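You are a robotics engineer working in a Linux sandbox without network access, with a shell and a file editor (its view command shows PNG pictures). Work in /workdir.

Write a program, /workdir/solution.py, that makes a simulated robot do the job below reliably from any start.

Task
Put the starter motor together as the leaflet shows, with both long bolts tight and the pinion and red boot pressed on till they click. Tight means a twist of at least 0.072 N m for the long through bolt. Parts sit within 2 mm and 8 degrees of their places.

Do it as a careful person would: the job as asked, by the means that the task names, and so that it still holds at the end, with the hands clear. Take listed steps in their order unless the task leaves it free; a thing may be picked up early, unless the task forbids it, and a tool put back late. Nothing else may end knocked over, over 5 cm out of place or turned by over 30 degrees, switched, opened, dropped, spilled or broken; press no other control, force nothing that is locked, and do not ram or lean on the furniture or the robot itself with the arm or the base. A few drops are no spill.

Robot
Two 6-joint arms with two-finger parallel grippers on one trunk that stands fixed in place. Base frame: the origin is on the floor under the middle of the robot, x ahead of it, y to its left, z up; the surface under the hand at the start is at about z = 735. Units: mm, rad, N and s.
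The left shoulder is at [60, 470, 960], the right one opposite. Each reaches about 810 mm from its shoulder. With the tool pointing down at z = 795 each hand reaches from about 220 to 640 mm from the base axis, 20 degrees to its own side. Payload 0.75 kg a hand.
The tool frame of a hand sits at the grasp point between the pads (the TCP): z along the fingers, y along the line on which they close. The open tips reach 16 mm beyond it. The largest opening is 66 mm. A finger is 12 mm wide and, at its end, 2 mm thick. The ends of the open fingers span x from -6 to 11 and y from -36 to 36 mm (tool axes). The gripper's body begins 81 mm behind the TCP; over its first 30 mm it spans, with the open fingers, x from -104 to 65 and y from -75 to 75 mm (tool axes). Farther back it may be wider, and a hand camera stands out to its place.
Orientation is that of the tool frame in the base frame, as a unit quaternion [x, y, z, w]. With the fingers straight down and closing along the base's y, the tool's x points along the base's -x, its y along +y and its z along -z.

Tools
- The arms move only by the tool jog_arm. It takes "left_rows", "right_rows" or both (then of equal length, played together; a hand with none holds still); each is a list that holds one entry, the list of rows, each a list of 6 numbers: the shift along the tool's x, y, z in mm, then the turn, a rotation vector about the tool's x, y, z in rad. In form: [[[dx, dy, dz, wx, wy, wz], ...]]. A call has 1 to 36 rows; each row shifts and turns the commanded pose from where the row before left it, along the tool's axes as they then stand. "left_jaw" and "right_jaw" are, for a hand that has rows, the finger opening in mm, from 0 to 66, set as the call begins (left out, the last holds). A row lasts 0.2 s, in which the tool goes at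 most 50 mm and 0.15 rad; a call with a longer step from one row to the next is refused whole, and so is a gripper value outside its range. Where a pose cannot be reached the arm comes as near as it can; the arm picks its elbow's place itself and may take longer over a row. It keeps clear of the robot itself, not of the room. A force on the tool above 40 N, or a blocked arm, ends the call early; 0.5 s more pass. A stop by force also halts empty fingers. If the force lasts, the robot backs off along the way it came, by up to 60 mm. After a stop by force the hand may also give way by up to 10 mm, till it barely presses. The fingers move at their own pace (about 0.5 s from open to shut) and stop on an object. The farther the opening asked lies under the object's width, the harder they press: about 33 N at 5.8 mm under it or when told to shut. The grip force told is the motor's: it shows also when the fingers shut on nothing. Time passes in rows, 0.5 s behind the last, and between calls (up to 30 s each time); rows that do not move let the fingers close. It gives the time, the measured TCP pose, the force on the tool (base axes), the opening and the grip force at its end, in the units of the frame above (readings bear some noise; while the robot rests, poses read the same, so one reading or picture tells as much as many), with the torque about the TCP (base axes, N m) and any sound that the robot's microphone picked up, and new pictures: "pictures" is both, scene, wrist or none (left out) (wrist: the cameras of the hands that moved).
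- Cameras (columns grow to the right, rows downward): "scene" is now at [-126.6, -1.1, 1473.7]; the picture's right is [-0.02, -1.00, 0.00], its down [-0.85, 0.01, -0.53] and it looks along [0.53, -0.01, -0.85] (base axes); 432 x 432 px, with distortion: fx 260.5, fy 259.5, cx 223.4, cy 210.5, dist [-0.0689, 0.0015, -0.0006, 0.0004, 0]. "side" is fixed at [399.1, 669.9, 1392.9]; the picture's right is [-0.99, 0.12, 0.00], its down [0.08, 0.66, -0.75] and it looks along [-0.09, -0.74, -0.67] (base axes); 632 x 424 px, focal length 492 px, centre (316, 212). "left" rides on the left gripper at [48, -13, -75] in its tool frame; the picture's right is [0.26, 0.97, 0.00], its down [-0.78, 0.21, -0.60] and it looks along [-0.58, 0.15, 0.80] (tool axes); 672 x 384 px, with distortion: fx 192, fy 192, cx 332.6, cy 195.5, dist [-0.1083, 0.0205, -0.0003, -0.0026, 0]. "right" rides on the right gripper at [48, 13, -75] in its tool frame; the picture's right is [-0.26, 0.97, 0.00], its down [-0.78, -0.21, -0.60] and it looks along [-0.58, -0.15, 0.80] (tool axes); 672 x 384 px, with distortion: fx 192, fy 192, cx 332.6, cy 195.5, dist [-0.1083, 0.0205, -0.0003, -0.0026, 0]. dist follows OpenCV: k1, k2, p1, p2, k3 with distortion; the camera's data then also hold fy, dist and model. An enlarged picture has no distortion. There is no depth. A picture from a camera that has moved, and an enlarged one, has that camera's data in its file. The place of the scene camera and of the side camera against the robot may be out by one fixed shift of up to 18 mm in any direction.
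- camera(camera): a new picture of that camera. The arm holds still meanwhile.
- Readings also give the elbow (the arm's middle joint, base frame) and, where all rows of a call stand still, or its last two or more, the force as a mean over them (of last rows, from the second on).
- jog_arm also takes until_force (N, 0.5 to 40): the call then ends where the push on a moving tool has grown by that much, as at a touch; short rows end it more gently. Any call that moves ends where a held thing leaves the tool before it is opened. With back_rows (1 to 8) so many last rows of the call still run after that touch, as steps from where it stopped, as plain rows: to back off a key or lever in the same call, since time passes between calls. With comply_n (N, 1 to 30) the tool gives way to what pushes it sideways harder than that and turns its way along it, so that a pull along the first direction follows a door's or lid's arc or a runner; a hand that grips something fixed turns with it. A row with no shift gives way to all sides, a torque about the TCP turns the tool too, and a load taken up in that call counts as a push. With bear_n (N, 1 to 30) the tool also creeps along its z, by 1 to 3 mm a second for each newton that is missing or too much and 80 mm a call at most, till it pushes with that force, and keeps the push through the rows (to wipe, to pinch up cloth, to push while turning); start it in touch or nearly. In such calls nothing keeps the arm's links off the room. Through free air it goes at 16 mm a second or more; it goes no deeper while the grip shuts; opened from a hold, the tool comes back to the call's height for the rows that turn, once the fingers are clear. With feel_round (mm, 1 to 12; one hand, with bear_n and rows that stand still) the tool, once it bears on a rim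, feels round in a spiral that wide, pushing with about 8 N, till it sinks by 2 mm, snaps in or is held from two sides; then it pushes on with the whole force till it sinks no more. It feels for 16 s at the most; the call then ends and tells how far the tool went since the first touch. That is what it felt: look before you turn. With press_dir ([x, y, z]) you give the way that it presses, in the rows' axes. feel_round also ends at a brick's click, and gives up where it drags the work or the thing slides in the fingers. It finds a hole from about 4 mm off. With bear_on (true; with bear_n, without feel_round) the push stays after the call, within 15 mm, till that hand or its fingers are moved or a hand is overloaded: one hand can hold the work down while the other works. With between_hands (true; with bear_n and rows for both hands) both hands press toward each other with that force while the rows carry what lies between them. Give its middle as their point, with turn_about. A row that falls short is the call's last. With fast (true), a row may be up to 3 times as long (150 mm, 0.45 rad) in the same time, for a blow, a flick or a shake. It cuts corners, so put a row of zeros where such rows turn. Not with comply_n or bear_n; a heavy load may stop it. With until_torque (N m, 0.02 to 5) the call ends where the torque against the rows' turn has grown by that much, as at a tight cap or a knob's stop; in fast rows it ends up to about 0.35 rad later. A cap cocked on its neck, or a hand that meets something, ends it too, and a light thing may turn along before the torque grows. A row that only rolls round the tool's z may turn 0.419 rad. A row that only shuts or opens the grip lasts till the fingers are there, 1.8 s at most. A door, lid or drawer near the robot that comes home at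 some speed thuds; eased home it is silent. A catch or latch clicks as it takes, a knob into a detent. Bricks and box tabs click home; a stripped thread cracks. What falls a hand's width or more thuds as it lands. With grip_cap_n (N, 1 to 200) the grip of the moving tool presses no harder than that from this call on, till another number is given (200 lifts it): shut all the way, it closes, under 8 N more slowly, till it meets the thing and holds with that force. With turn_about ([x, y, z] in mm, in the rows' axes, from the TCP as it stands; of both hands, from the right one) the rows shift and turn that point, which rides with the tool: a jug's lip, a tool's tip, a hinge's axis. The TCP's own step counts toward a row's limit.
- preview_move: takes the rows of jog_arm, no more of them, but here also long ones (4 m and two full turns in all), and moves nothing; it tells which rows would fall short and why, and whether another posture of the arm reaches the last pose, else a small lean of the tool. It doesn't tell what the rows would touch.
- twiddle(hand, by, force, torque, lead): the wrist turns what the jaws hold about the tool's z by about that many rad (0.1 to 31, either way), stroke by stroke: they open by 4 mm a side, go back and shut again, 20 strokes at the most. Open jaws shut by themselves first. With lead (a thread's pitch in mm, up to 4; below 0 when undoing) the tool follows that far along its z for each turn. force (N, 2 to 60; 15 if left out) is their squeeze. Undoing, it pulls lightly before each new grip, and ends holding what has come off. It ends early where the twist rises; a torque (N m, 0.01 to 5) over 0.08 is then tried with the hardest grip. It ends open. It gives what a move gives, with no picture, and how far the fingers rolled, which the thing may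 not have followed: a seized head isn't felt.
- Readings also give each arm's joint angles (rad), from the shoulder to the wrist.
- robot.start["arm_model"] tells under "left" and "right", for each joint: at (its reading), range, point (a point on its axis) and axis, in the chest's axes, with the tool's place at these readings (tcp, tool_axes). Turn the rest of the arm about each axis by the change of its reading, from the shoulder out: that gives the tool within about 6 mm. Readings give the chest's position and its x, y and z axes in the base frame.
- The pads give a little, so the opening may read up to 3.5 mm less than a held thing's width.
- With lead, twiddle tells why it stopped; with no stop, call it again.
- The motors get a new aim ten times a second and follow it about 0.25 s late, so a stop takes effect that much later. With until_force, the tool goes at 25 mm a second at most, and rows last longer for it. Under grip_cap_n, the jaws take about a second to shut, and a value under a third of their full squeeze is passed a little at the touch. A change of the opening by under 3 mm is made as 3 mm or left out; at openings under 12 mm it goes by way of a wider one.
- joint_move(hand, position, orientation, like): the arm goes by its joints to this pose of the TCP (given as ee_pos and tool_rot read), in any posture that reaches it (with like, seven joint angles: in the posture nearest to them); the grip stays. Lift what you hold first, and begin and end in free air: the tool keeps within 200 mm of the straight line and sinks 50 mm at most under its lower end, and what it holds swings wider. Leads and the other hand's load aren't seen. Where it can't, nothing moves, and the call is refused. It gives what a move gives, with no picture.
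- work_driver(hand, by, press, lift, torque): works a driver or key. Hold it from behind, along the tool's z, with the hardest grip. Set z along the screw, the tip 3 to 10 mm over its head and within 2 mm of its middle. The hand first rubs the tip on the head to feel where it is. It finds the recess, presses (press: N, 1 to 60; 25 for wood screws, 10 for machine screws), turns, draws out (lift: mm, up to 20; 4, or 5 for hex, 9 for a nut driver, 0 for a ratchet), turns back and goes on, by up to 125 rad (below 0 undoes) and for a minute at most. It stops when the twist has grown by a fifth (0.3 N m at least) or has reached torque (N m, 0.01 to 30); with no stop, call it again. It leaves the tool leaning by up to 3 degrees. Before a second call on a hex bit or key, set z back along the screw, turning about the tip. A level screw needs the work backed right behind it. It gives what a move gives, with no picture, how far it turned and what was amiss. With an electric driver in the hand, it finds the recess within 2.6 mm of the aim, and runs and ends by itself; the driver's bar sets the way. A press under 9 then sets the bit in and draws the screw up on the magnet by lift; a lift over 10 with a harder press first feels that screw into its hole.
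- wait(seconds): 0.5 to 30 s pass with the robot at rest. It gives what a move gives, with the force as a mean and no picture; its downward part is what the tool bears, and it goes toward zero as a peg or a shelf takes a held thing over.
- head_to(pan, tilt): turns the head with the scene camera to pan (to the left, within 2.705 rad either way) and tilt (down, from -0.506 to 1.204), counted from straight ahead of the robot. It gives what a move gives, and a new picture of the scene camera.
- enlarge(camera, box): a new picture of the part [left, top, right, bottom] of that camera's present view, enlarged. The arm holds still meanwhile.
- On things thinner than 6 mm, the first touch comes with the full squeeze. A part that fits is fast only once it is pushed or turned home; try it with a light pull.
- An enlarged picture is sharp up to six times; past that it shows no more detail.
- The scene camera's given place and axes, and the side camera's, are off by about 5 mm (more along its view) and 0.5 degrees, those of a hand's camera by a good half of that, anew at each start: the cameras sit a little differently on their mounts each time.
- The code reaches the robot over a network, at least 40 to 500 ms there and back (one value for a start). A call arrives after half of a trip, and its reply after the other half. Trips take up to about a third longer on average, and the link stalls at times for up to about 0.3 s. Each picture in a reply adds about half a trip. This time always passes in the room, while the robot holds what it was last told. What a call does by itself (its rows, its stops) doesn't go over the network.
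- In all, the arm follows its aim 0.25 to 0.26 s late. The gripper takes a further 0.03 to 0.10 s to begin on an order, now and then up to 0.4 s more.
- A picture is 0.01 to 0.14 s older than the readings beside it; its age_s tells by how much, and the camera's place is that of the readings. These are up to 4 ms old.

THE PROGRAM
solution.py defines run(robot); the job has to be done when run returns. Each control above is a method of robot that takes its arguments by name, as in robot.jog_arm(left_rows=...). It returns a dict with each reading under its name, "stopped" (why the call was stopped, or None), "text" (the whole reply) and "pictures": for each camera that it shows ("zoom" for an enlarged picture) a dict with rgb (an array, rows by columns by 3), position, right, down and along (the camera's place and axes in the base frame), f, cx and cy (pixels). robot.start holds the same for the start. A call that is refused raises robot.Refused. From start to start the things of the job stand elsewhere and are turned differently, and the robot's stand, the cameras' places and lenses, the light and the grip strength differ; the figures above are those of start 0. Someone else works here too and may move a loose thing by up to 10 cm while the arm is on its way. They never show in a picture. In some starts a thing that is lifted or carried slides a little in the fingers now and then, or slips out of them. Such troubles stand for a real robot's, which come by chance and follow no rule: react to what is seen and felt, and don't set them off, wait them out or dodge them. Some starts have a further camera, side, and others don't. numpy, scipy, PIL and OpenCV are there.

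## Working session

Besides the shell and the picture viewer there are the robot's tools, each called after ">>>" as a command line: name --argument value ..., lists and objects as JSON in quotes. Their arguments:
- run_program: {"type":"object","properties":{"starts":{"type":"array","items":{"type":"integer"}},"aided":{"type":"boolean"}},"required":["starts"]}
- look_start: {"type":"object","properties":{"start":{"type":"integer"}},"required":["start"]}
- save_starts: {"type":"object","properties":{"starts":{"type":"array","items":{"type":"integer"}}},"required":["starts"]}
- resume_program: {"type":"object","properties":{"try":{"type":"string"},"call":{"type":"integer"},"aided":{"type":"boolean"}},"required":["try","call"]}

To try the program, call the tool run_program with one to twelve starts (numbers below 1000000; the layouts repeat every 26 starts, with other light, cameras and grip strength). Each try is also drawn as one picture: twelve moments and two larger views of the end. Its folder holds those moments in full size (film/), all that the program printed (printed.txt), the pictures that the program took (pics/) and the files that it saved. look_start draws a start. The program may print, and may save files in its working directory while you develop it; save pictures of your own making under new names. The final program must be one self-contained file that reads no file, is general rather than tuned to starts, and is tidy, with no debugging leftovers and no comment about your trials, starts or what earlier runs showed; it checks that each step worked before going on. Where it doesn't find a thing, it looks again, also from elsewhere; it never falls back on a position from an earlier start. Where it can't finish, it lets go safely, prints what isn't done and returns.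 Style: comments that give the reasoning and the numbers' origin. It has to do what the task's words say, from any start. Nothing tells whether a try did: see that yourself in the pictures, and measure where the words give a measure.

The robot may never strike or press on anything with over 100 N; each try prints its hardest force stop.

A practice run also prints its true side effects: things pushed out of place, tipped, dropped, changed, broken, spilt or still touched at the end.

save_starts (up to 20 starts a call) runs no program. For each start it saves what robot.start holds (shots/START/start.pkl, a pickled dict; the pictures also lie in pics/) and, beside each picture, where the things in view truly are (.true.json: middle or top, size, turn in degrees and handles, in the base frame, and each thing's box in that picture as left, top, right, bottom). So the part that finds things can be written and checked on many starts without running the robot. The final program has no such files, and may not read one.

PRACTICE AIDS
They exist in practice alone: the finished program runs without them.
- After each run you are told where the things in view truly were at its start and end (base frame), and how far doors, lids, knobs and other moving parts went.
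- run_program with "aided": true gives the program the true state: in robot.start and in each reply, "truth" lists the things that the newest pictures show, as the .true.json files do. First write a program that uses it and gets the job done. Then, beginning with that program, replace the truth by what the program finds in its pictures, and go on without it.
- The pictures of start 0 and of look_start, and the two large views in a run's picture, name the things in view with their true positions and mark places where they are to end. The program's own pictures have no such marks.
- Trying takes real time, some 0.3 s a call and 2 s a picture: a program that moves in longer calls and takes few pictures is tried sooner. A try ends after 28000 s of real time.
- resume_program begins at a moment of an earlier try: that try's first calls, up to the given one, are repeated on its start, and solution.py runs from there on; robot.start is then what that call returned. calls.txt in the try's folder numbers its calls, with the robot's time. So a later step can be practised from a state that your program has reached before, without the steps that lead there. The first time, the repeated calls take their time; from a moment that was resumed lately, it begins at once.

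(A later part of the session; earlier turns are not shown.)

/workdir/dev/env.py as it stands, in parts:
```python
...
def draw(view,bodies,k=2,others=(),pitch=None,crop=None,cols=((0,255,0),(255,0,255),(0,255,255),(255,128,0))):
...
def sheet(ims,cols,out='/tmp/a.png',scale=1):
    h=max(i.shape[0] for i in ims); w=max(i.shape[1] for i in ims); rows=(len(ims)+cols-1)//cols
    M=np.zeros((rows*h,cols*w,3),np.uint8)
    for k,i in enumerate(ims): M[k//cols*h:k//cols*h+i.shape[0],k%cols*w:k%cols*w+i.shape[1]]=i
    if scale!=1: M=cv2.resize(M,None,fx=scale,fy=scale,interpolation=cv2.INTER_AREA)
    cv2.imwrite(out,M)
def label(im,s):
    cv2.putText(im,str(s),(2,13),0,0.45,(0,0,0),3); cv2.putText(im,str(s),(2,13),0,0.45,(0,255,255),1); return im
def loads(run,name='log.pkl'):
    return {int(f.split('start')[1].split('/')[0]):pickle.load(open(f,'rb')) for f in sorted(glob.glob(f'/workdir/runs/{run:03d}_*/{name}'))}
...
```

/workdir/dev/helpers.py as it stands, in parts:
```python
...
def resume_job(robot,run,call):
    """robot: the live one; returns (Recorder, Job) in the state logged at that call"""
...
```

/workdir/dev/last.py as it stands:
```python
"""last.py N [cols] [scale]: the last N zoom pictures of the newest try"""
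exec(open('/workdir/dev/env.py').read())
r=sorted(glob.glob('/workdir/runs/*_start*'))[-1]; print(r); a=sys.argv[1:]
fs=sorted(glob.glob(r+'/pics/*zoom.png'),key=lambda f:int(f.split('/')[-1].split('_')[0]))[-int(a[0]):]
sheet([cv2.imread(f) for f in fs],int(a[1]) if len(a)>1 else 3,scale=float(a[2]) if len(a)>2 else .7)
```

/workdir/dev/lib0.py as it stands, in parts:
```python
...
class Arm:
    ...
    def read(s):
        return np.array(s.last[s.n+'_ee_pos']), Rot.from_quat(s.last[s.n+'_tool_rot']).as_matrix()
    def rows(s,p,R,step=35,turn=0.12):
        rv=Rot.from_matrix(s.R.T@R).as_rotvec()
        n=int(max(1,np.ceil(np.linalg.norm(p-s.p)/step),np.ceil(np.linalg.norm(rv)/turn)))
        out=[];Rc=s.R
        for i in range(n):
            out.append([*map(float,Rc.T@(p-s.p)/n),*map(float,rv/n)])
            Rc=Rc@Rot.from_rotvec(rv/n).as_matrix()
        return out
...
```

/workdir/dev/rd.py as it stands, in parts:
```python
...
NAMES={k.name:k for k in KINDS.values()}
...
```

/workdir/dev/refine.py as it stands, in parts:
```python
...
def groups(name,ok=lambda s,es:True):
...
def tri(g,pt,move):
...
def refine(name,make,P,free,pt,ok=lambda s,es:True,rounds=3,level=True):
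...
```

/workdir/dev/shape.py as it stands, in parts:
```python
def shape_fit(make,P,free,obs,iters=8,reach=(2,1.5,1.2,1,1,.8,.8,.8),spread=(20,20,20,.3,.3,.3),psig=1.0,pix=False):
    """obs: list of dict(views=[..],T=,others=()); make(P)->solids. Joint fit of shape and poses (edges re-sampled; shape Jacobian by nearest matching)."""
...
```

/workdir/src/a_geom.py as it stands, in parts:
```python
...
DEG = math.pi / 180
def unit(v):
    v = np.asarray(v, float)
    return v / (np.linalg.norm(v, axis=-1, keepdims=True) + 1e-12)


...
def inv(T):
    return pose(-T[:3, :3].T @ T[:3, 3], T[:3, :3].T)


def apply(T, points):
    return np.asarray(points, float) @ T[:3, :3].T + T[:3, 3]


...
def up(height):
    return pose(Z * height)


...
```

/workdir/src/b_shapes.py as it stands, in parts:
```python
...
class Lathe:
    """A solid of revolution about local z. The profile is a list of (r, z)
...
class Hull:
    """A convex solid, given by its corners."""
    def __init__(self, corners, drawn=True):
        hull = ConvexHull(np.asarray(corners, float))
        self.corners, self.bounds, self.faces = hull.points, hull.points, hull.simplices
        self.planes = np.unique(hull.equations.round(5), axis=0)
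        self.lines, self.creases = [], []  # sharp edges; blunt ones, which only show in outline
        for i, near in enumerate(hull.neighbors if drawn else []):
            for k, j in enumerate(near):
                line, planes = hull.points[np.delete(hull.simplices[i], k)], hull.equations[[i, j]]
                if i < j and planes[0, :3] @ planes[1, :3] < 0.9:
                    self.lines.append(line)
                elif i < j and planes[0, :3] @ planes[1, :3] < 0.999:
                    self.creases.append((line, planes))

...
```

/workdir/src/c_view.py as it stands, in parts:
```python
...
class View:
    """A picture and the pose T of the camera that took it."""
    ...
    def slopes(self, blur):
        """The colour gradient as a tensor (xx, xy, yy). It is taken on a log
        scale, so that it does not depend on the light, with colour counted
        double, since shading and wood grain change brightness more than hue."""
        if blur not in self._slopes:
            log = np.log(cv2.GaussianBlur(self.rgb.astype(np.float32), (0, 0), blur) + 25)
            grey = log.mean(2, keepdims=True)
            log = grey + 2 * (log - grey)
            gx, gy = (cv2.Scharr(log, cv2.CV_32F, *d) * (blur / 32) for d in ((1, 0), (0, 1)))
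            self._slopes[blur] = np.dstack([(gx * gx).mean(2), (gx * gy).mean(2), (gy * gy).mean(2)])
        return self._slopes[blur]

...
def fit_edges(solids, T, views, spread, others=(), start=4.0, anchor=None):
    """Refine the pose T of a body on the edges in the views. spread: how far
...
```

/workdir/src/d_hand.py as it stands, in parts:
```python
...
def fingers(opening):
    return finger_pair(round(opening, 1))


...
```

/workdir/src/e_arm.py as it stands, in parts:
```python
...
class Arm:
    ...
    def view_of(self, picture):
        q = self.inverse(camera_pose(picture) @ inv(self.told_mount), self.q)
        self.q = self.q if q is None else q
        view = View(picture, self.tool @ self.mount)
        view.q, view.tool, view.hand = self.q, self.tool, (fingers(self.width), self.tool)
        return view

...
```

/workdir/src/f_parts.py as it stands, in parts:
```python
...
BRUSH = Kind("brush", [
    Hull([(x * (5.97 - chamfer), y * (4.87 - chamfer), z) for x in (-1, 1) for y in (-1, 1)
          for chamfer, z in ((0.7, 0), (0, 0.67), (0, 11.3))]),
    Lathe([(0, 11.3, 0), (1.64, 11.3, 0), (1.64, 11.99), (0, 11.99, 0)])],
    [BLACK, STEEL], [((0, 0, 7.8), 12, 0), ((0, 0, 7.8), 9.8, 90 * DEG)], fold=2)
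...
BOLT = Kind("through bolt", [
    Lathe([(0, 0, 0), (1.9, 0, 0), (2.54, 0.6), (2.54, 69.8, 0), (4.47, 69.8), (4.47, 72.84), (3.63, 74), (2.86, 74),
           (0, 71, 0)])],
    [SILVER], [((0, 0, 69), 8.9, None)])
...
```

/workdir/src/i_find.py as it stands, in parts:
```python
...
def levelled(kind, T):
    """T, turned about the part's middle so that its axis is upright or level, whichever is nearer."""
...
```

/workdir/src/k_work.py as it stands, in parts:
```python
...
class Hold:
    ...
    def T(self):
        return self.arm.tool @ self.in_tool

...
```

>>> resume_program --try "023_start2" --call 223

```text
start 2: the program ran to its end; ended at 438 s after 43 calls; force stops 0; side effects: none; picture: runs/031_start2/film.png
truly, at the start (base frame, mm): starter end bracket middle [412.0, 20.0, 756.0], turned -90.0 degrees; ball bearing middle [355.0, 120.0, 756.0], turned -90.0 degrees; brown brush holder middle [355.0, 195.0, 758.0], turned -90.0 degrees; carbon brush middle [554.0, -65.0, 741.0], turned 45.0 degrees; carbon brush middle [314.0, 347.0, 741.0], turned -153.0 degrees; starter armature middle [477.0, 304.0, 795.0], turned 65.0 degrees; red seal ring middle [355.0, 275.0, 754.0], turned -90.0 degrees; black magnet housing middle [437.0, 206.0, 773.0], turned 78.0 degrees; brass shim middle [355.0, -75.0, 754.0], turned -90.0 degrees; starter nose cover middle [365.0, -150.0, 756.0], turned -90.0 degrees; long through bolt middle [485.0, -185.0, 782.0], turned -90.0 degrees; long through bolt middle [485.0, -235.0, 782.0], turned -90.0 degrees; steel pinion middle [458.0, -67.0, 751.0], turned -17.0 degrees; red terminal boot middle [442.0, -120.0, 752.0], turned -167.0 degrees; green cross screwdriver middle [280.0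, -130.0, 760.0], turned -90.0 degrees; starter parts board middle [385.0, 20.0, 765.0], turned -90.0 degrees
truly, at the end (base frame, mm): starter end bracket middle [413.0, 22.0, 756.0], turned -91.0 degrees; brown brush holder middle [411.0, 21.0, 763.0], turned -91.0 degrees; carbon brush middle [411.0, 5.0, 769.0], turned 89.0 degrees; starter armature middle [411.0, 22.0, 798.0], turned 43.0 degrees; red seal ring middle [352.0, 274.0, 754.0], turned -91.0 degrees; black magnet housing middle [435.0, 206.0, 773.0], turned 78.0 degrees; brass shim middle [354.0, -75.0, 754.0], turned -90.0 degrees; starter nose cover middle [365.0, -150.0, 756.0], turned -90.0 degrees; long through bolt middle [485.0, -185.0, 782.0], turned -90.0 degrees; long through bolt middle [485.0, -235.0, 782.0], turned -90.0 degrees; steel pinion middle [457.0, -67.0, 751.0], turned -17.0 degrees; red terminal boot middle [441.0, -120.0, 753.0], turned -167.0 degrees; starter parts board middle [384.0, 20.0, 765.0], turned -90.0 degrees; yellow patch lead middle [514.0, -465.0, 737.0]; red patch lead middle [514.0, -595.0, 737.0]; orange work shirt middle [589.0, 545.0, 781.0], its own corners (two of the hem, then the upper outer ends) [[549.0, 585.0, 737.0], [483.0, 510.0, 737.0], [605.0, 485.0, 736.0], [513.0, 651.0, 736.0]], the middle of its top edge [590.0, 547.0, 737.0], 12% lying open
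48 [353.7  275.61 766.2 ] 47.9 0.2 None
up [353.29 275.19 769.48] 48.3 1.1 None
wait [353.21 275.37 769.57] 48.3 1.7 None
40 [353.29 275.8  765.41] 44.8 30.1 None
up [352.99 275.68 765.6 ] 44.8 29.8 None
wait [352.79 275.69 765.69] 44.4 28.8 None
30 [352.99 275.58 765.79] 44.8 33.3 None
up [352.   275.68 766.2 ] 44.1 33.3 None
wait [351.5  275.67 766.19] 43.8 32.7 None
```

```bash
cd /workdir && rm -f /tmp/a.png; python3 dev/last.py 12 4 .55
```

```text
/workdir/runs/031_start2
```

View /tmp/a.png

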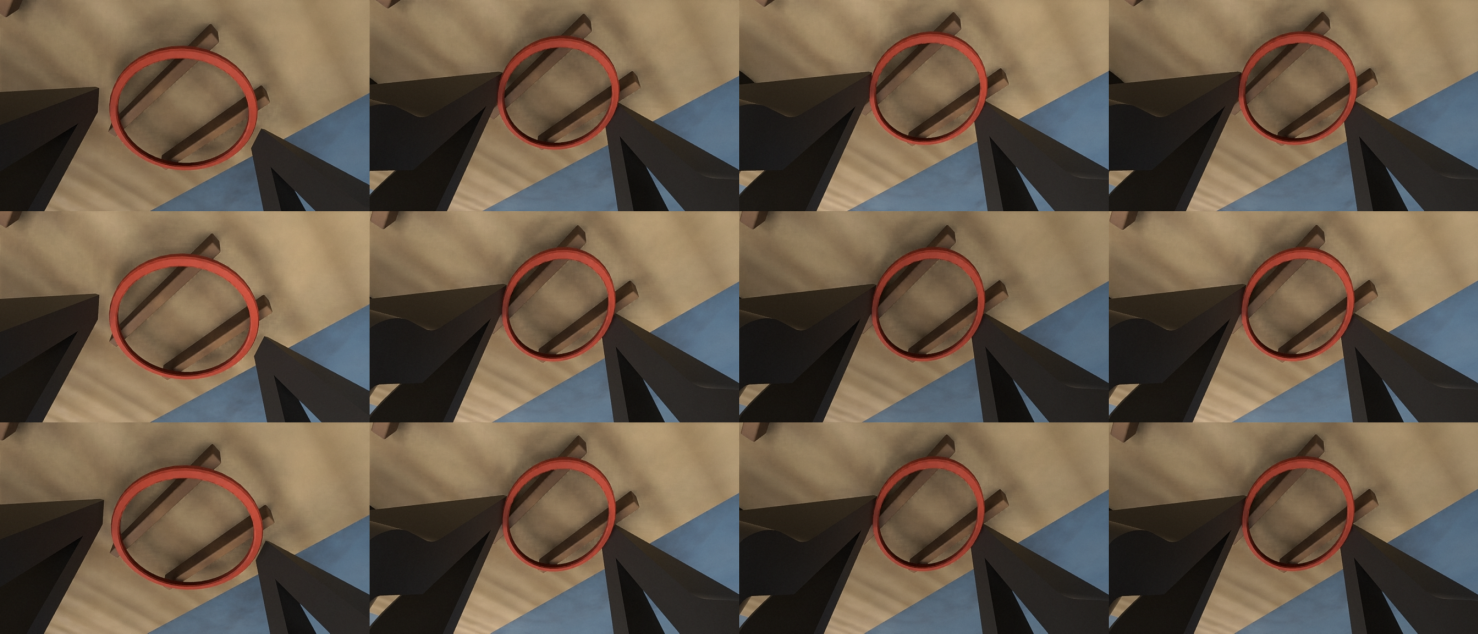

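```bash
cd /workdir
rm -f /tmp/a.png; python3 dev/rd.py 23 2 151-183 pregrasp,hold,inspect | cut -c1-150
```

```text
151 263s locate brush 0.66
151 263s plan brush cost=4.81 arm=right lean=30
153 266s pregrasp brush 0.47
156 271s grasp brush [0.4 -0.2 0.3]
158 273s shut brush width=10.80
160 275s hold brush [-0.4 0.5 0.9|1.0 0.0 1.3] 0.49
162 280s hold brush [0.0 0.0 0.0|0.3 0.2 0.1] 0.45
163 280s motor brack [0.3 -0.5 0.1|-0.1 -0.3 0.2] 0.47
163 280s refit holde [0.7 -0.2 -0.0|-0.1 -0.4 -1.8] 0.58
166 284s hold brush [5.9 0.2 -1.8|-0.0 33.3 1.7] 0.41
167 284s motor brack [0.1 -0.0 0.1|-0.1 -0.0 -0.1] 0.54
167 284s refit holde [0.0 -0.0 0.0|-0.3 -0.1 0.0] 0.54
171 293s settled brush [0.3 0.5 0.8]
   lower 5.0(0.8,0.1) 2.3(1.0,0.4) 2.2(1.1,0.9)
179 304s motor brack [0.1 1.1 -0.1|0.1 -0.0 -0.3] 0.48
180 304s inspect brush [-0.2 -3.4 2.0|3.3 -1.4 -2.3] 0.31
183 314s locate armat 0.55
183 314s plan armat cost=0.58 arm=left lean=12
```

View /tmp/a.png

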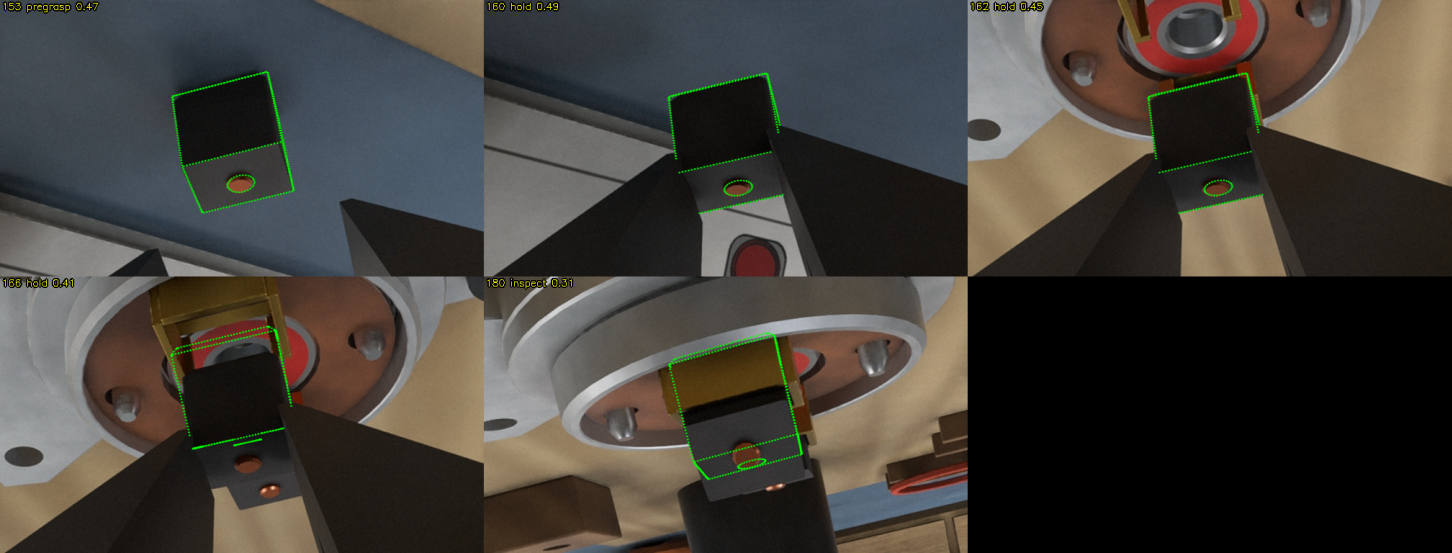

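```bash
cd /workdir && cat > dev/bias.py <<'E'
exec(open('/workdir/dev/refine.py').read())
def mk(gamma,win):
    def slopes(self,blur):
        if blur not in self._slopes:
            im=self.rgb.astype(np.float32); off=25
            if gamma!=1: im=255*((im+10)/255)**gamma; off=25 if gamma==1 else 8
            im=cv2.GaussianBlur(im,(0,0),blur); k=np.ones((int(win*blur)//2*2+1,)*2,np.uint8)
            level=cv2.blur((cv2.dilate(im,k)+cv2.erode(im,k))/2+off,(3,3))*gamma
            G=[]
            for d in ((1,0),(0,1)):
                g=cv2.Scharr(im,cv2.CV_32F,*d)*(blur/32)/level; G.append(2*g-g.mean(2,keepdims=True))
            gx,gy=G; self._slopes[blur]=np.dstack([(gx*gx).mean(2),(gx*gy).mean(2),(gy*gy).mean(2)])
        return self._slopes[blur]
    return slopes
old=View.slopes
modes={'log':old,'g1w9':mk(1,9),'g1w13':mk(1,13),'g2w11':mk(2.2,11)}
for name in sys.argv[1:]:
    k=[v for n,v in NAMES.items() if name in n][0]; pt=k.middle if k is not BOLT else Z*70
    for m,f in modes.items():
        View.slopes=f; G=groups(k.name); rows=[]; sh=[]
        for g in G:
            for o in g:
                r=fit_edges(k.solids,o['T'],o['views'],[3,3,3,.01,.01,.05],o['others'],2); o['T']=r.T; sh.append(r.share)
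            rows.append(tri(g,pt,False))
        r=np.array(rows); print('%-8s %-6s scale %.2f sd %.2f res %.2f share %.2f'%(name,m,r[:,0].mean(),r[:,0].std(),r[:,1].mean(),np.mean(sh)),r[:,0].round(1),flush=True)
E
(python3 dev/bias.py brush bearing holder shim > /tmp/b1.txt & python3 dev/bias.py housing pinion bolt armature > /tmp/b2.txt; wait); cat /tmp/b1.txt /tmp/b2.txt
```

```text
brush    log    scale 0.04 sd 0.17 res 0.15 share 0.60 [-0.1 -0.1  0.3 -0.1  0.2]
brush    g1w9   scale -0.00 sd 0.18 res 0.15 share 0.60 [-0.1 -0.2  0.2 -0.1  0.2]
brush    g1w13  scale -0.00 sd 0.18 res 0.15 share 0.60 [-0.1 -0.2  0.2 -0.1  0.2]
brush    g2w11  scale -0.03 sd 0.18 res 0.15 share 0.59 [-0.2 -0.2  0.2 -0.1  0.1]
bearing  log    scale 0.01 sd 0.18 res 0.12 share 0.67 [ 0.3 -0.2 -0.   0.  -0.2  0.1]
bearing  g1w9   scale 0.05 sd 0.18 res 0.12 share 0.64 [ 0.3 -0.2  0.   0.1 -0.1  0.2]
bearing  g1w13  scale 0.04 sd 0.18 res 0.12 share 0.64 [ 0.3 -0.2 -0.   0.1 -0.1  0.2]
bearing  g2w11  scale 0.07 sd 0.18 res 0.12 share 0.61 [ 0.4 -0.1  0.   0.1 -0.1  0.2]
holder   log    scale 0.04 sd 0.17 res 0.15 share 0.60 [-0.1 -0.1  0.3 -0.1  0.2]
holder   g1w9   scale -0.00 sd 0.18 res 0.15 share 0.60 [-0.1 -0.2  0.2 -0.1  0.2]
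holder   g1w13  scale -0.00 sd 0.18 res 0.15 share 0.60 [-0.1 -0.2  0.2 -0.1  0.2]
holder   g2w11  scale -0.03 sd 0.18 res 0.15 share 0.59 [-0.2 -0.2  0.2 -0.1  0.1]
shim     log    scale 0.06 sd 0.14 res 0.12 share 0.69 [ 0.2 -0.2  0.2  0.   0.1  0.1]
shim     g1w9   scale -0.14 sd 0.14 res 0.11 share 0.67 [-0.1 -0.4  0.  -0.1 -0.1 -0.2]
shim     g1w13  scale -0.14 sd 0.14 res 0.11 share 0.67 [-0.1 -0.4  0.  -0.2 -0.  -0.1]
shim     g2w11  scale -0.20 sd 0.17 res 0.14 share 0.62 [-0.2 -0.5 -0.  -0.3 -0.  -0.2]
housing  log    scale 0.09 sd 0.19 res 0.19 share 0.59 [ 0.  -0.  -0.1  0.1  0.1  0.5]
housing  g1w9   scale -0.00 sd 0.19 res 0.20 share 0.58 [-0.1 -0.1 -0.2  0.   0.   0.4]
housing  g1w13  scale -0.01 sd 0.19 res 0.20 share 0.59 [-0.1 -0.1 -0.2  0.   0.   0.4]
housing  g2w11  scale -0.06 sd 0.20 res 0.21 share 0.55 [-0.2 -0.2 -0.3 -0.   0.   0.3]
pinion   log    scale -0.02 sd 0.27 res 0.11 share 0.54 [ 0.3 -0.4 -0.2  0.2  0.2 -0.2]
pinion   g1w9   scale -0.09 sd 0.26 res 0.12 share 0.54 [ 0.2 -0.5 -0.2  0.1  0.2 -0.2]
pinion   g1w13  scale -0.09 sd 0.26 res 0.12 share 0.54 [ 0.2 -0.5 -0.2  0.1  0.2 -0.2]
pinion   g2w11  scale -0.13 sd 0.25 res 0.12 share 0.51 [ 0.1 -0.6 -0.2  0.1  0.1 -0.2]
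bolt     log    scale -0.24 sd 0.28 res 0.38 share 0.64 [-0.1 -0.3 -0.4 -0.8 -0.4 -0.3 -0.  -0.3 -0.2  0.3 -0.4  0.1]
bolt     g1w9   scale 0.09 sd 0.30 res 0.36 share 0.63 [ 0.6  0.  -0.1 -0.4 -0.2 -0.1  0.3  0.   0.2  0.6 -0.2  0.3]
bolt     g1w13  scale 0.09 sd 0.31 res 0.36 share 0.62 [ 0.6  0.  -0.1 -0.4 -0.2 -0.1  0.3  0.   0.2  0.6 -0.1  0.3]
bolt     g2w11  scale 0.18 sd 0.46 res 0.34 share 0.60 [ 1.3 -0.  -0.2 -0.4 -0.1 -0.1  0.3  0.1  0.4  0.8 -0.2  0.3]
armature log    scale -0.09 sd 0.44 res 0.39 share 0.51 [-0.4 -0.9  0.3 -0.1  0.4  0.1]
armature g1w9   scale -0.03 sd 0.40 res 0.41 share 0.50 [-0.4 -0.7  0.4 -0.   0.4  0.1]
armature g1w13  scale -0.02 sd 0.40 res 0.40 share 0.50 [-0.3 -0.7  0.4 -0.   0.4  0.1]
armature g2w11  scale -0.03 sd 0.37 res 0.44 share 0.48 [-0.3 -0.7  0.4  0.   0.2  0.1]
```

```bash
cd /workdir && sed -i 's/if name in n\]\[0\]/if n.endswith(name)][0]/' dev/bias.py && python3 dev/bias.py brush; cat > /tmp/h.py <<'E'
src=open('/workdir/dev/bias.py').read().split('for name in sys.argv')[0]; exec(src)
D=loads(23)
for s,d in D.items():
    for e in d['log']:
        if e['tag']=='note' and e['kind']=='brush' and e['what'] in('hold','pregrasp','locate') and (s or e['n']<190 or e['n']>325):
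            hand=(fingers(2*(abs(e['hand'][0,1])-1.65+1.77)),e['tool']); out=[]
            for m in ('log','g1w9'):
                View.slopes=modes[m]; v=view_of(e); r=fit_edges(BRUSH.solids,e['T'],[v],[3,3,3,.01,.01,.05],[hand],2); c=apply(r.T,BRUSH.middle)
                out.append('%s d%.1f sh%.2f'%(m,np.linalg.norm(c-v.eye),r.share))
            print(s,e['n'],e['what'],*out,'z %.1f'%e['T'][2,3],'in tool',apply(inv(e['tool']),c).round(1) if e['what']=='hold' else '')
E
python3 /tmp/h.py
```

```text
brush    log    scale -0.24 sd 0.37 res 0.41 share 0.62 [ 0.  -0.4  0.1 -0.1  0.1  0.1 -1.  -0.7]
brush    g1w9   scale -0.39 sd 0.33 res 0.43 share 0.63 [-0.2 -0.5 -0.1 -0.3 -0.1 -0.1 -1.  -0.8]
brush    g1w13  scale -0.44 sd 0.37 res 0.46 share 0.62 [-0.2 -0.9 -0.1 -0.3 -0.1 -0.1 -1.  -0.8]
brush    g2w11  scale -0.58 sd 0.42 res 0.51 share 0.59 [-0.5 -1.4 -0.2 -0.4 -0.2 -0.2 -1.  -0.9]
0 126 locate log d144.8 sh0.66 g1w9 d144.6 sh0.63 z 736.9 in tool 
0 128 pregrasp log d109.8 sh0.58 g1w9 d109.9 sh0.59 z 737.1 in tool 
0 134 hold log d103.1 sh0.51 g1w9 d102.7 sh0.52 z 755.7 in tool [ 6.6 -0.2 17.6]
0 136 hold log d103.0 sh0.47 g1w9 d102.5 sh0.48 z 778.7 in tool [ 6.6 -0.3 17.5]
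0 140 hold log d102.8 sh0.50 g1w9 d102.5 sh0.49 z 773.1 in tool [ 6.6 -0.4 17.4]
0 149 hold log d102.6 sh0.51 g1w9 d102.4 sh0.50 z 773.4 in tool [ 6.7 -0.4 17.3]
0 155 hold log d102.0 sh0.50 g1w9 d101.8 sh0.48 z 771.9 in tool [ 6.9 -0.5 16.8]
0 164 hold log d102.9 sh0.53 g1w9 d102.6 sh0.53 z 770.9 in tool [ 6.6 -0.3 17.5]
0 171 hold log d102.9 sh0.53 g1w9 d102.5 sh0.53 z 771.4 in tool [ 6.6 -0.3 17.4]
0 180 hold log d102.7 sh0.51 g1w9 d102.4 sh0.50 z 772.2 in tool [ 6.6 -0.3 17.3]
0 188 hold log d102.6 sh0.52 g1w9 d102.3 sh0.51 z 772.7 in tool [ 6.7 -0.4 17.2]
0 333 locate log d148.0 sh0.66 g1w9 d148.0 sh0.64 z 736.9 in tool 
0 335 pregrasp log d117.3 sh0.62 g1w9 d117.4 sh0.61 z 737.2 in tool 
0 342 hold log d105.9 sh0.69 g1w9 d105.5 sh0.69 z 754.6 in tool [ 1.5 -0.1 18.2]
0 344 hold log d106.8 sh0.69 g1w9 d105.8 sh0.67 z 777.5 in tool [ 1.3 -0.2 18.6]
0 348 hold log d106.3 sh0.64 g1w9 d105.7 sh0.63 z 770.4 in tool [ 1.4 -0.3 18.5]
0 357 hold log d106.3 sh0.64 g1w9 d105.7 sh0.64 z 770.0 in tool [ 1.4 -0.4 18.5]
0 365 hold log d106.5 sh0.63 g1w9 d105.7 sh0.65 z 770.1 in tool [ 1.4 -0.5 18.5]
0 374 hold log d106.7 sh0.66 g1w9 d105.6 sh0.67 z 773.2 in tool [ 1.4 -0.5 18.4]
0 381 hold log d106.5 sh0.63 g1w9 d105.7 sh0.64 z 769.9 in tool [ 1.4 -0.6 18.5]
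0 395 locate log d141.5 sh0.67 g1w9 d141.2 sh0.66 z 745.1 in tool 
0 397 pregrasp log d107.6 sh0.67 g1w9 d107.4 sh0.66 z 745.7 in tool 
0 404 hold log d97.8 sh0.65 g1w9 d97.5 sh0.64 z 761.5 in tool [ 3.5  0.  17.4]
0 406 hold log d97.7 sh0.60 g1w9 d97.5 sh0.58 z 782.3 in tool [ 3.6  0.  17.4]
0 410 hold log d97.6 sh0.61 g1w9 d97.4 sh0.60 z 773.1 in tool [ 3.6  0.1 17.3]
2 120 locate log d147.3 sh0.61 g1w9 d147.1 sh0.62 z 734.4 in tool 
2 122 pregrasp log d116.8 sh0.60 g1w9 d116.8 sh0.62 z 734.9 in tool 
2 128 hold log d104.4 sh0.58 g1w9 d104.2 sh0.58 z 752.9 in tool [ 1.8 -0.2 18.1]
2 130 hold log d104.5 sh0.62 g1w9 d104.3 sh0.61 z 780.3 in tool [ 1.8 -0.2 18.1]
2 134 hold log d104.4 sh0.60 g1w9 d104.2 sh0.61 z 771.6 in tool [ 1.8 -0.3 18.1]
2 151 locate log d141.4 sh0.65 g1w9 d141.2 sh0.65 z 736.0 in tool 
2 153 pregrasp log d102.5 sh0.46 g1w9 d102.4 sh0.47 z 737.9 in tool 
2 160 hold log d98.5 sh0.48 g1w9 d98.2 sh0.48 z 755.3 in tool [ 6.3  0.5 18.9]
2 162 hold log d98.7 sh0.45 g1w9 d98.5 sh0.46 z 783.9 in tool [ 6.1  0.5 19.2]
2 166 hold log d97.9 sh0.41 g1w9 d97.7 sh0.42 z 770.9 in tool [ 9.7  0.7 19.9]
4 127 locate log d147.9 sh0.66 g1w9 d147.5 sh0.64 z 747.0 in tool 
4 129 pregrasp log d115.8 sh0.67 g1w9 d115.6 sh0.66 z 747.0 in tool 
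4 135 hold log d106.8 sh0.61 g1w9 d106.5 sh0.60 z 764.8 in tool [ 5.1 -0.1 17.7]
4 137 hold log d106.6 sh0.57 g1w9 d106.4 sh0.57 z 779.2 in tool [ 5.2 -0.1 17.6]
4 141 hold log d107.0 sh0.61 g1w9 d106.7 sh0.60 z 771.5 in tool [ 5.1 -0.1 17.8]
4 156 locate log d148.0 sh0.66 g1w9 d147.6 sh0.66 z 744.8 in tool 
4 158 pregrasp log d116.8 sh0.66 g1w9 d116.6 sh0.65 z 745.7 in tool 
4 165 hold log d106.9 sh0.60 g1w9 d106.4 sh0.59 z 762.0 in tool [ 3.5  0.  18.4]
4 167 hold log d106.8 sh0.62 g1w9 d106.4 sh0.62 z 783.0 in tool [ 3.5  0.  18.5]
4 171 hold log d107.1 sh0.61 g1w9 d106.8 sh0.60 z 770.2 in tool [ 3.3 -0.  18.8]
```

```bash
cd /workdir && rm -f /tmp/a.png; cat > /tmp/h.py <<'E'
exec(open('/workdir/dev/rd.py').read().split("if __name__")[0])
D=loads(23); ims=[]
for s,n in ((0,128),(0,134),(0,335),(0,342),(2,153),(2,160),(4,158),(0,397)):
    e=[e for e in D[s]['log'] if e['tag']=='note' and e['n']==n and 'pic' in e][0]; v=view_of(e)
    v.rgb=np.clip((v.rgb/255.)**.55*300-20,0,255).astype(np.uint8)
    im=draw(v,[(BRUSH.solids,e['T'])],2,pitch=1.2,crop=(370,430)); ims.append(label(im,'%d %d'%(s,n)))
sheet(ims,4)
E
python3 /tmp/h.py
```

```text
(no output)
```

View /tmp/a.png

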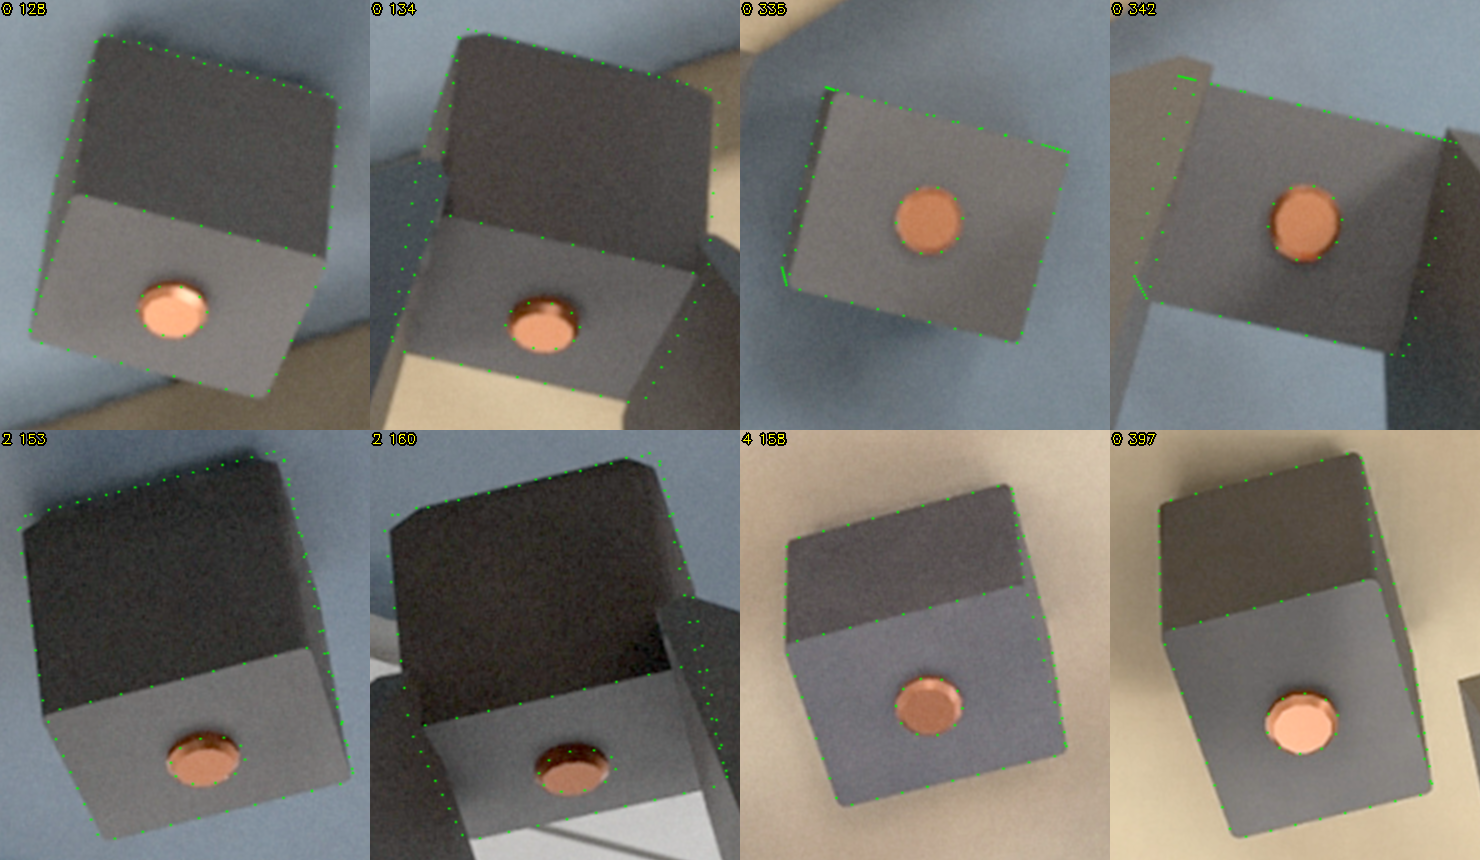

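```bash
cd /workdir && python3 - <<'E'
p='/workdir/src/c_view.py'; s=open(p).read()
a=s.index('        """The colour gradient as a tensor'); b=s.index('            self._slopes[blur] = np.dstack')
s=s[:a]+'''        """The colour gradient as a tensor (xx, xy, yy). It is taken against the level midway between
        an edge's two sides, so that neither its size nor its place depends on the light. Colour
        counts double, since shading and wood grain change brightness more than hue."""
        if blur not in self._slopes:
            image, window = cv2.GaussianBlur(self.rgb.astype(np.float32), (0, 0), blur), np.ones((int(8 * blur) + 1,) * 2)
            level = cv2.blur((cv2.dilate(image, window) + cv2.erode(image, window)) / 2 + 25, (3, 3))
            gx, gy = (cv2.Scharr(image, cv2.CV_32F, *d) * (blur / 32) / level for d in ((1, 0), (0, 1)))
            gx, gy = (2 * g - g.mean(2, keepdims=True) for g in (gx, gy))
'''+s[b:]
open(p,'w').write(s)
E
cat > /tmp/h.py <<'E'
exec(open('/workdir/dev/refine.py').read())
def make(P):
    return [Hull([(x*(P['a']-cx),y*(P['b']-cy),z) for x in(-1,1) for y in(-1,1) for cx,cy,z in((P['cx'],P['cy'],0),(0,0,P['cz']),(0,0,P['H']))]),
      Lathe([(0,P['H'],0),(P['r'],P['H'],0),(P['r'],P['H']+P['d']),(0,P['H']+P['d'],0)])]
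P=dict(a=5.97,b=4.87,cx=.9,cy=.6,cz=.8,H=11.6,r=1.64,d=.5)
obs=[o for g in groups('brush') for o in g]; extra=[]
for r in (22,23):
  for s,d in loads(r).items():
    for e in d['log']:
        if e['tag']=='note' and e['kind']=='brush' and e['what'] in('pregrasp','locate') and e['share']>.44:
            extra.append(dict(views=[view_of(e)],T=e['T'].copy(),others=[(fingers(2*(abs(e['hand'][0,1])-1.65+1.77)),e['tool'])],spread=(5,5,5,.01,.01,.05),tag=(r,s,e['n'],e['what'])))
print(len(obs),len(extra))
for o in obs: o['spread']=(5,5,5,.01,.01,.05)
for o in obs+extra: o['anchor']=o['T']=levelled(BRUSH,o['T'])
for k in range(2): P=shape_fit(make,P,['b','cx','cy','cz','H','r','d'],obs+extra,iters=6,reach=(3,2,1.5,1,1,.8))
S=make(P); G=groups('brush')
for g in G:
    for o in g: o['T']=fit_edges(S,o['T'],o['views'],[3,3,3,.01,.01,.05],o['others'],4).T
print(np.array([tri(g,Z*6,False) for g in G]).T)
for o in extra:
    f=fit_edges(S,o['T'],o['views'],[3,3,3,.01,.01,.05],o['others'],4); print(o['tag'],f.T[:3,3],'%.2f'%f.share,'elev %.0f'%(np.arcsin(unit(o['views'][0].eye-f.T[:3,3])[2])/DEG))
E
python3 /tmp/h.py
```

```text
24 25
share 0.643 b=4.87(0.00), cx=0.01(0.01), cy=0.01(0.01), cz=0.02(0.02), H=10.88(0.02), r=1.59(0.01), d=0.64(0.01)
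share 0.648 b=4.88(0.00), cx=0.02(0.01), cy=0.02(0.01), cz=1.21(0.57), H=10.88(0.02), r=1.59(0.01), d=0.64(0.01)
[[  0.03  -0.13   0.35  -0.03   0.12   0.16  -0.38  -0.15]
 [  0.13   0.22   0.25   0.09   0.2    0.15   1.17   1.07]
 [745.61 745.81 744.38 734.41 745.74 744.93 734.49 734.72]]
(22, 0, 164, 'locate') [516.81 272.15 737.48] 0.64 elev 64
(22, 2, 116, 'locate') [302.9  340.46 735.2 ] 0.64 elev 72
(22, 2, 118, 'pregrasp') [302.62 340.16 735.38] 0.62 elev 77
(22, 2, 154, 'locate') [547.38 -69.16 736.29] 0.64 elev 53
(22, 2, 156, 'pregrasp') [546.61 -69.58 736.35] 0.61 elev 41
(22, 4, 127, 'locate') [489.57 112.18 747.64] 0.67 elev 65
(22, 4, 129, 'pregrasp') [489.8  112.35 746.97] 0.67 elev 53
(22, 4, 164, 'locate') [ 465.25 -171.31  745.33] 0.69 elev 65
(22, 4, 166, 'pregrasp') [ 464.9  -171.27  745.81] 0.65 elev 57
(23, 0, 126, 'locate') [516.93 272.2  737.38] 0.64 elev 64
(23, 0, 128, 'pregrasp') [517.65 272.24 737.1 ] 0.65 elev 48
(23, 0, 231, 'locate') [520.11 270.45 737.31] 0.64 elev 65
(23, 0, 233, 'pregrasp') [520.51 270.62 736.88] 0.65 elev 49
(23, 0, 333, 'locate') [523.34 268.   737.27] 0.66 elev 65
(23, 0, 335, 'pregrasp') [523.9  267.97 737.58] 0.62 elev 84
(23, 0, 395, 'locate') [ 491.89 -112.86  745.73] 0.68 elev 66
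(23, 0, 397, 'pregrasp') [ 491.91 -112.97  746.05] 0.68 elev 57
(23, 2, 120, 'locate') [302.98 340.64 734.96] 0.63 elev 72
(23, 2, 122, 'pregrasp') [303.   340.26 735.4 ] 0.61 elev 81
(23, 2, 151, 'locate') [547.15 -69.44 736.36] 0.65 elev 53
(23, 2, 153, 'pregrasp') [546.74 -69.83 736.95] 0.60 elev 42
(23, 4, 127, 'locate') [489.46 111.94 747.66] 0.66 elev 65
(23, 4, 129, 'pregrasp') [489.62 112.22 747.4 ] 0.68 elev 53
(23, 4, 156, 'locate') [ 464.95 -171.16  745.46] 0.68 elev 65
(23, 4, 158, 'pregrasp') [ 465.04 -170.98  746.22] 0.66 elev 61
```

```bash
cd /workdir && python3 - <<'E'
p='/workdir/src/b_shapes.py'; s=open(p).read()
s=s.replace("planes[0, :3] @ planes[1, :3] < 0.9:","planes[0, :3] @ planes[1, :3] < 0.68:")
open(p,'w').write(s)
p='/tmp/h.py'; s=open(p).read()
s=s.replace("P=dict(a=5.97,b=4.87,cx=.9,cy=.6,cz=.8,H=11.6,r=1.64,d=.5)","P=dict(a=5.97,b=4.88,cx=1.1,cy=1.1,cz=1.4,H=12.3,r=1.59,d=.64)")
s=s.replace("for o in obs+extra: o['anchor']=o['T']=levelled(BRUSH,o['T'])","for o in obs+extra: o['anchor']=o['T']=levelled(BRUSH,o['T'])@up(-1)")
s=s.replace("for o in extra:\n","for o in extra[::2]:\n")
s+='''
ims=[]
for o in [o for o in extra if o['tag'][1:3] in((2,153),(0,128),(2,156))]:
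    v=o['views'][0]; v.rgb=np.clip((v.rgb/255.)**.55*300-20,0,255).astype(np.uint8); ims.append(draw(v,[(S,o['T'])],2,pitch=.8,crop=(370,430)))
sheet(ims,3)
'''
open(p,'w').write(s)
E
rm -f /tmp/a.png; python3 /tmp/h.py
```

```text
24 25
share 0.637 b=4.88(0.00), cx=1.08(0.06), cy=1.26(0.07), cz=1.86(0.09), H=12.62(0.08), r=1.59(0.01), d=0.64(0.01)
share 0.640 b=4.88(0.00), cx=1.33(0.04), cy=1.67(0.05), cz=2.41(0.06), H=13.15(0.05), r=1.59(0.01), d=0.64(0.01)
[[ -0.07  -0.1    0.18  -0.11   0.03   0.14  -0.34  -0.06]
 [  0.13   0.29   0.4    0.09   0.2    0.11   1.13   1.09]
 [743.33 743.59 742.16 732.13 743.45 742.66 732.59 732.84]]
(22, 0, 164, 'locate') [516.76 272.2  735.33] 0.63 elev 65
(22, 2, 118, 'pregrasp') [302.63 340.15 733.1 ] 0.62 elev 77
(22, 2, 156, 'pregrasp') [546.34 -69.82 734.27] 0.63 elev 42
(22, 4, 129, 'pregrasp') [489.68 112.46 744.84] 0.66 elev 54
(22, 4, 166, 'pregrasp') [ 464.82 -171.24  743.62] 0.64 elev 57
(23, 0, 128, 'pregrasp') [517.43 271.95 734.63] 0.64 elev 49
(23, 0, 233, 'pregrasp') [520.27 270.29 734.37] 0.65 elev 49
(23, 0, 335, 'pregrasp') [523.89 267.99 735.32] 0.61 elev 84
(23, 0, 397, 'pregrasp') [ 491.88 -113.03  743.86] 0.68 elev 58
(23, 2, 122, 'pregrasp') [303.01 340.25 733.15] 0.61 elev 81
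(23, 2, 153, 'pregrasp') [546.58 -69.97 734.79] 0.63 elev 43
(23, 4, 129, 'pregrasp') [489.53 112.32 745.23] 0.67 elev 54
(23, 4, 158, 'pregrasp') [ 464.99 -170.97  743.99] 0.65 elev 62
```

View /tmp/a.png

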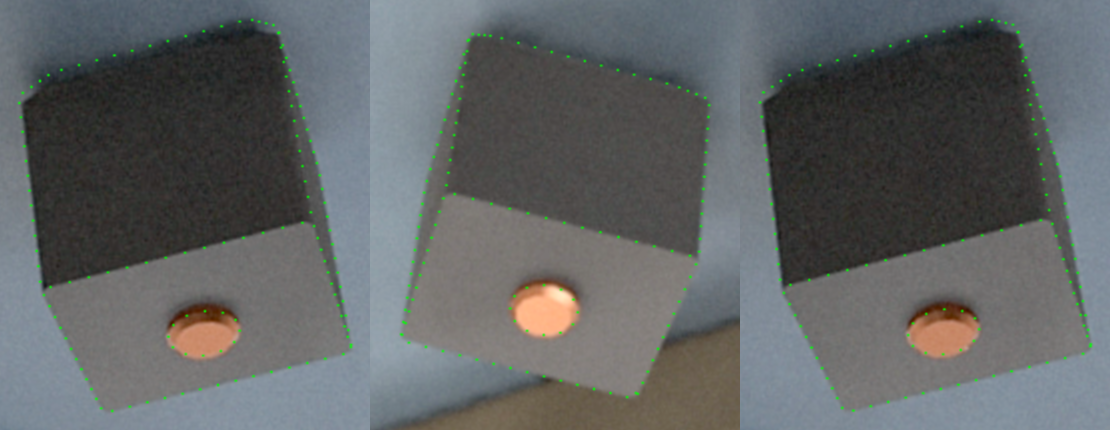

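```bash
cd /workdir && cat > /tmp/h.py <<'E'
exec(open('/workdir/dev/refine.py').read())
def make(P):
    H=P['f']+P['cz']
    return [Hull([(x*(P['a']-cx),y*(P['b']-cy),z) for x in(-1,1) for y in(-1,1) for cx,cy,z in((P['c'],P['c'],0),(0,0,P['cz']),(0,0,H))]),
      Lathe([(0,H,0),(P['r'],H,0),(P['r'],H+P['d']),(0,H+P['d'],0)])]
P=dict(a=5.97,b=4.88,c=1.0,cz=1.2,f=10.8,r=1.59,d=.64); obs=[]
for r in (22,23):
  for s,d in loads(r).items():
    es=[e for e in d['log'] if e['tag']=='note' and e['kind']=='brush' and e['what']=='hold' and e['share']>.44]; last=-99
    for e in es:
        if e['n']-last>12 or e['T'][2,3]>776:
            obs.append(dict(views=[view_of(e)],T=e['T']@up(-.7),others=[(fingers(2*(abs(e['hand'][0,1])-1.65+1.77)),e['tool'])],spread=(5,5,5,.02,.02,.05),tag=(r,s,e['n'],e['what'])))
        last=e['n']
P=shape_fit(make,P,['c','cz','f'],obs,iters=6,reach=(3,2,1.5,1,1,.8)); S=make(P); ims=[]
for o in obs:
    v=o['views'][0]
    if unit(v.eye-o['T'][:3,3])[2]<.77 and len(ims)<8:
        v.rgb=np.clip((v.rgb/255.)**.55*300-20,0,255).astype(np.uint8); ims.append(label(draw(v,[(S,o['T'])],2,others=o['others'],pitch=.8,crop=(350,400)),o['tag']))
sheet(ims,4)
E
rm -f /tmp/a.png; python3 /tmp/h.py
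```

```text
share 0.605 c=1.16(0.03), cz=1.90(0.04), f=10.38(0.03)
```

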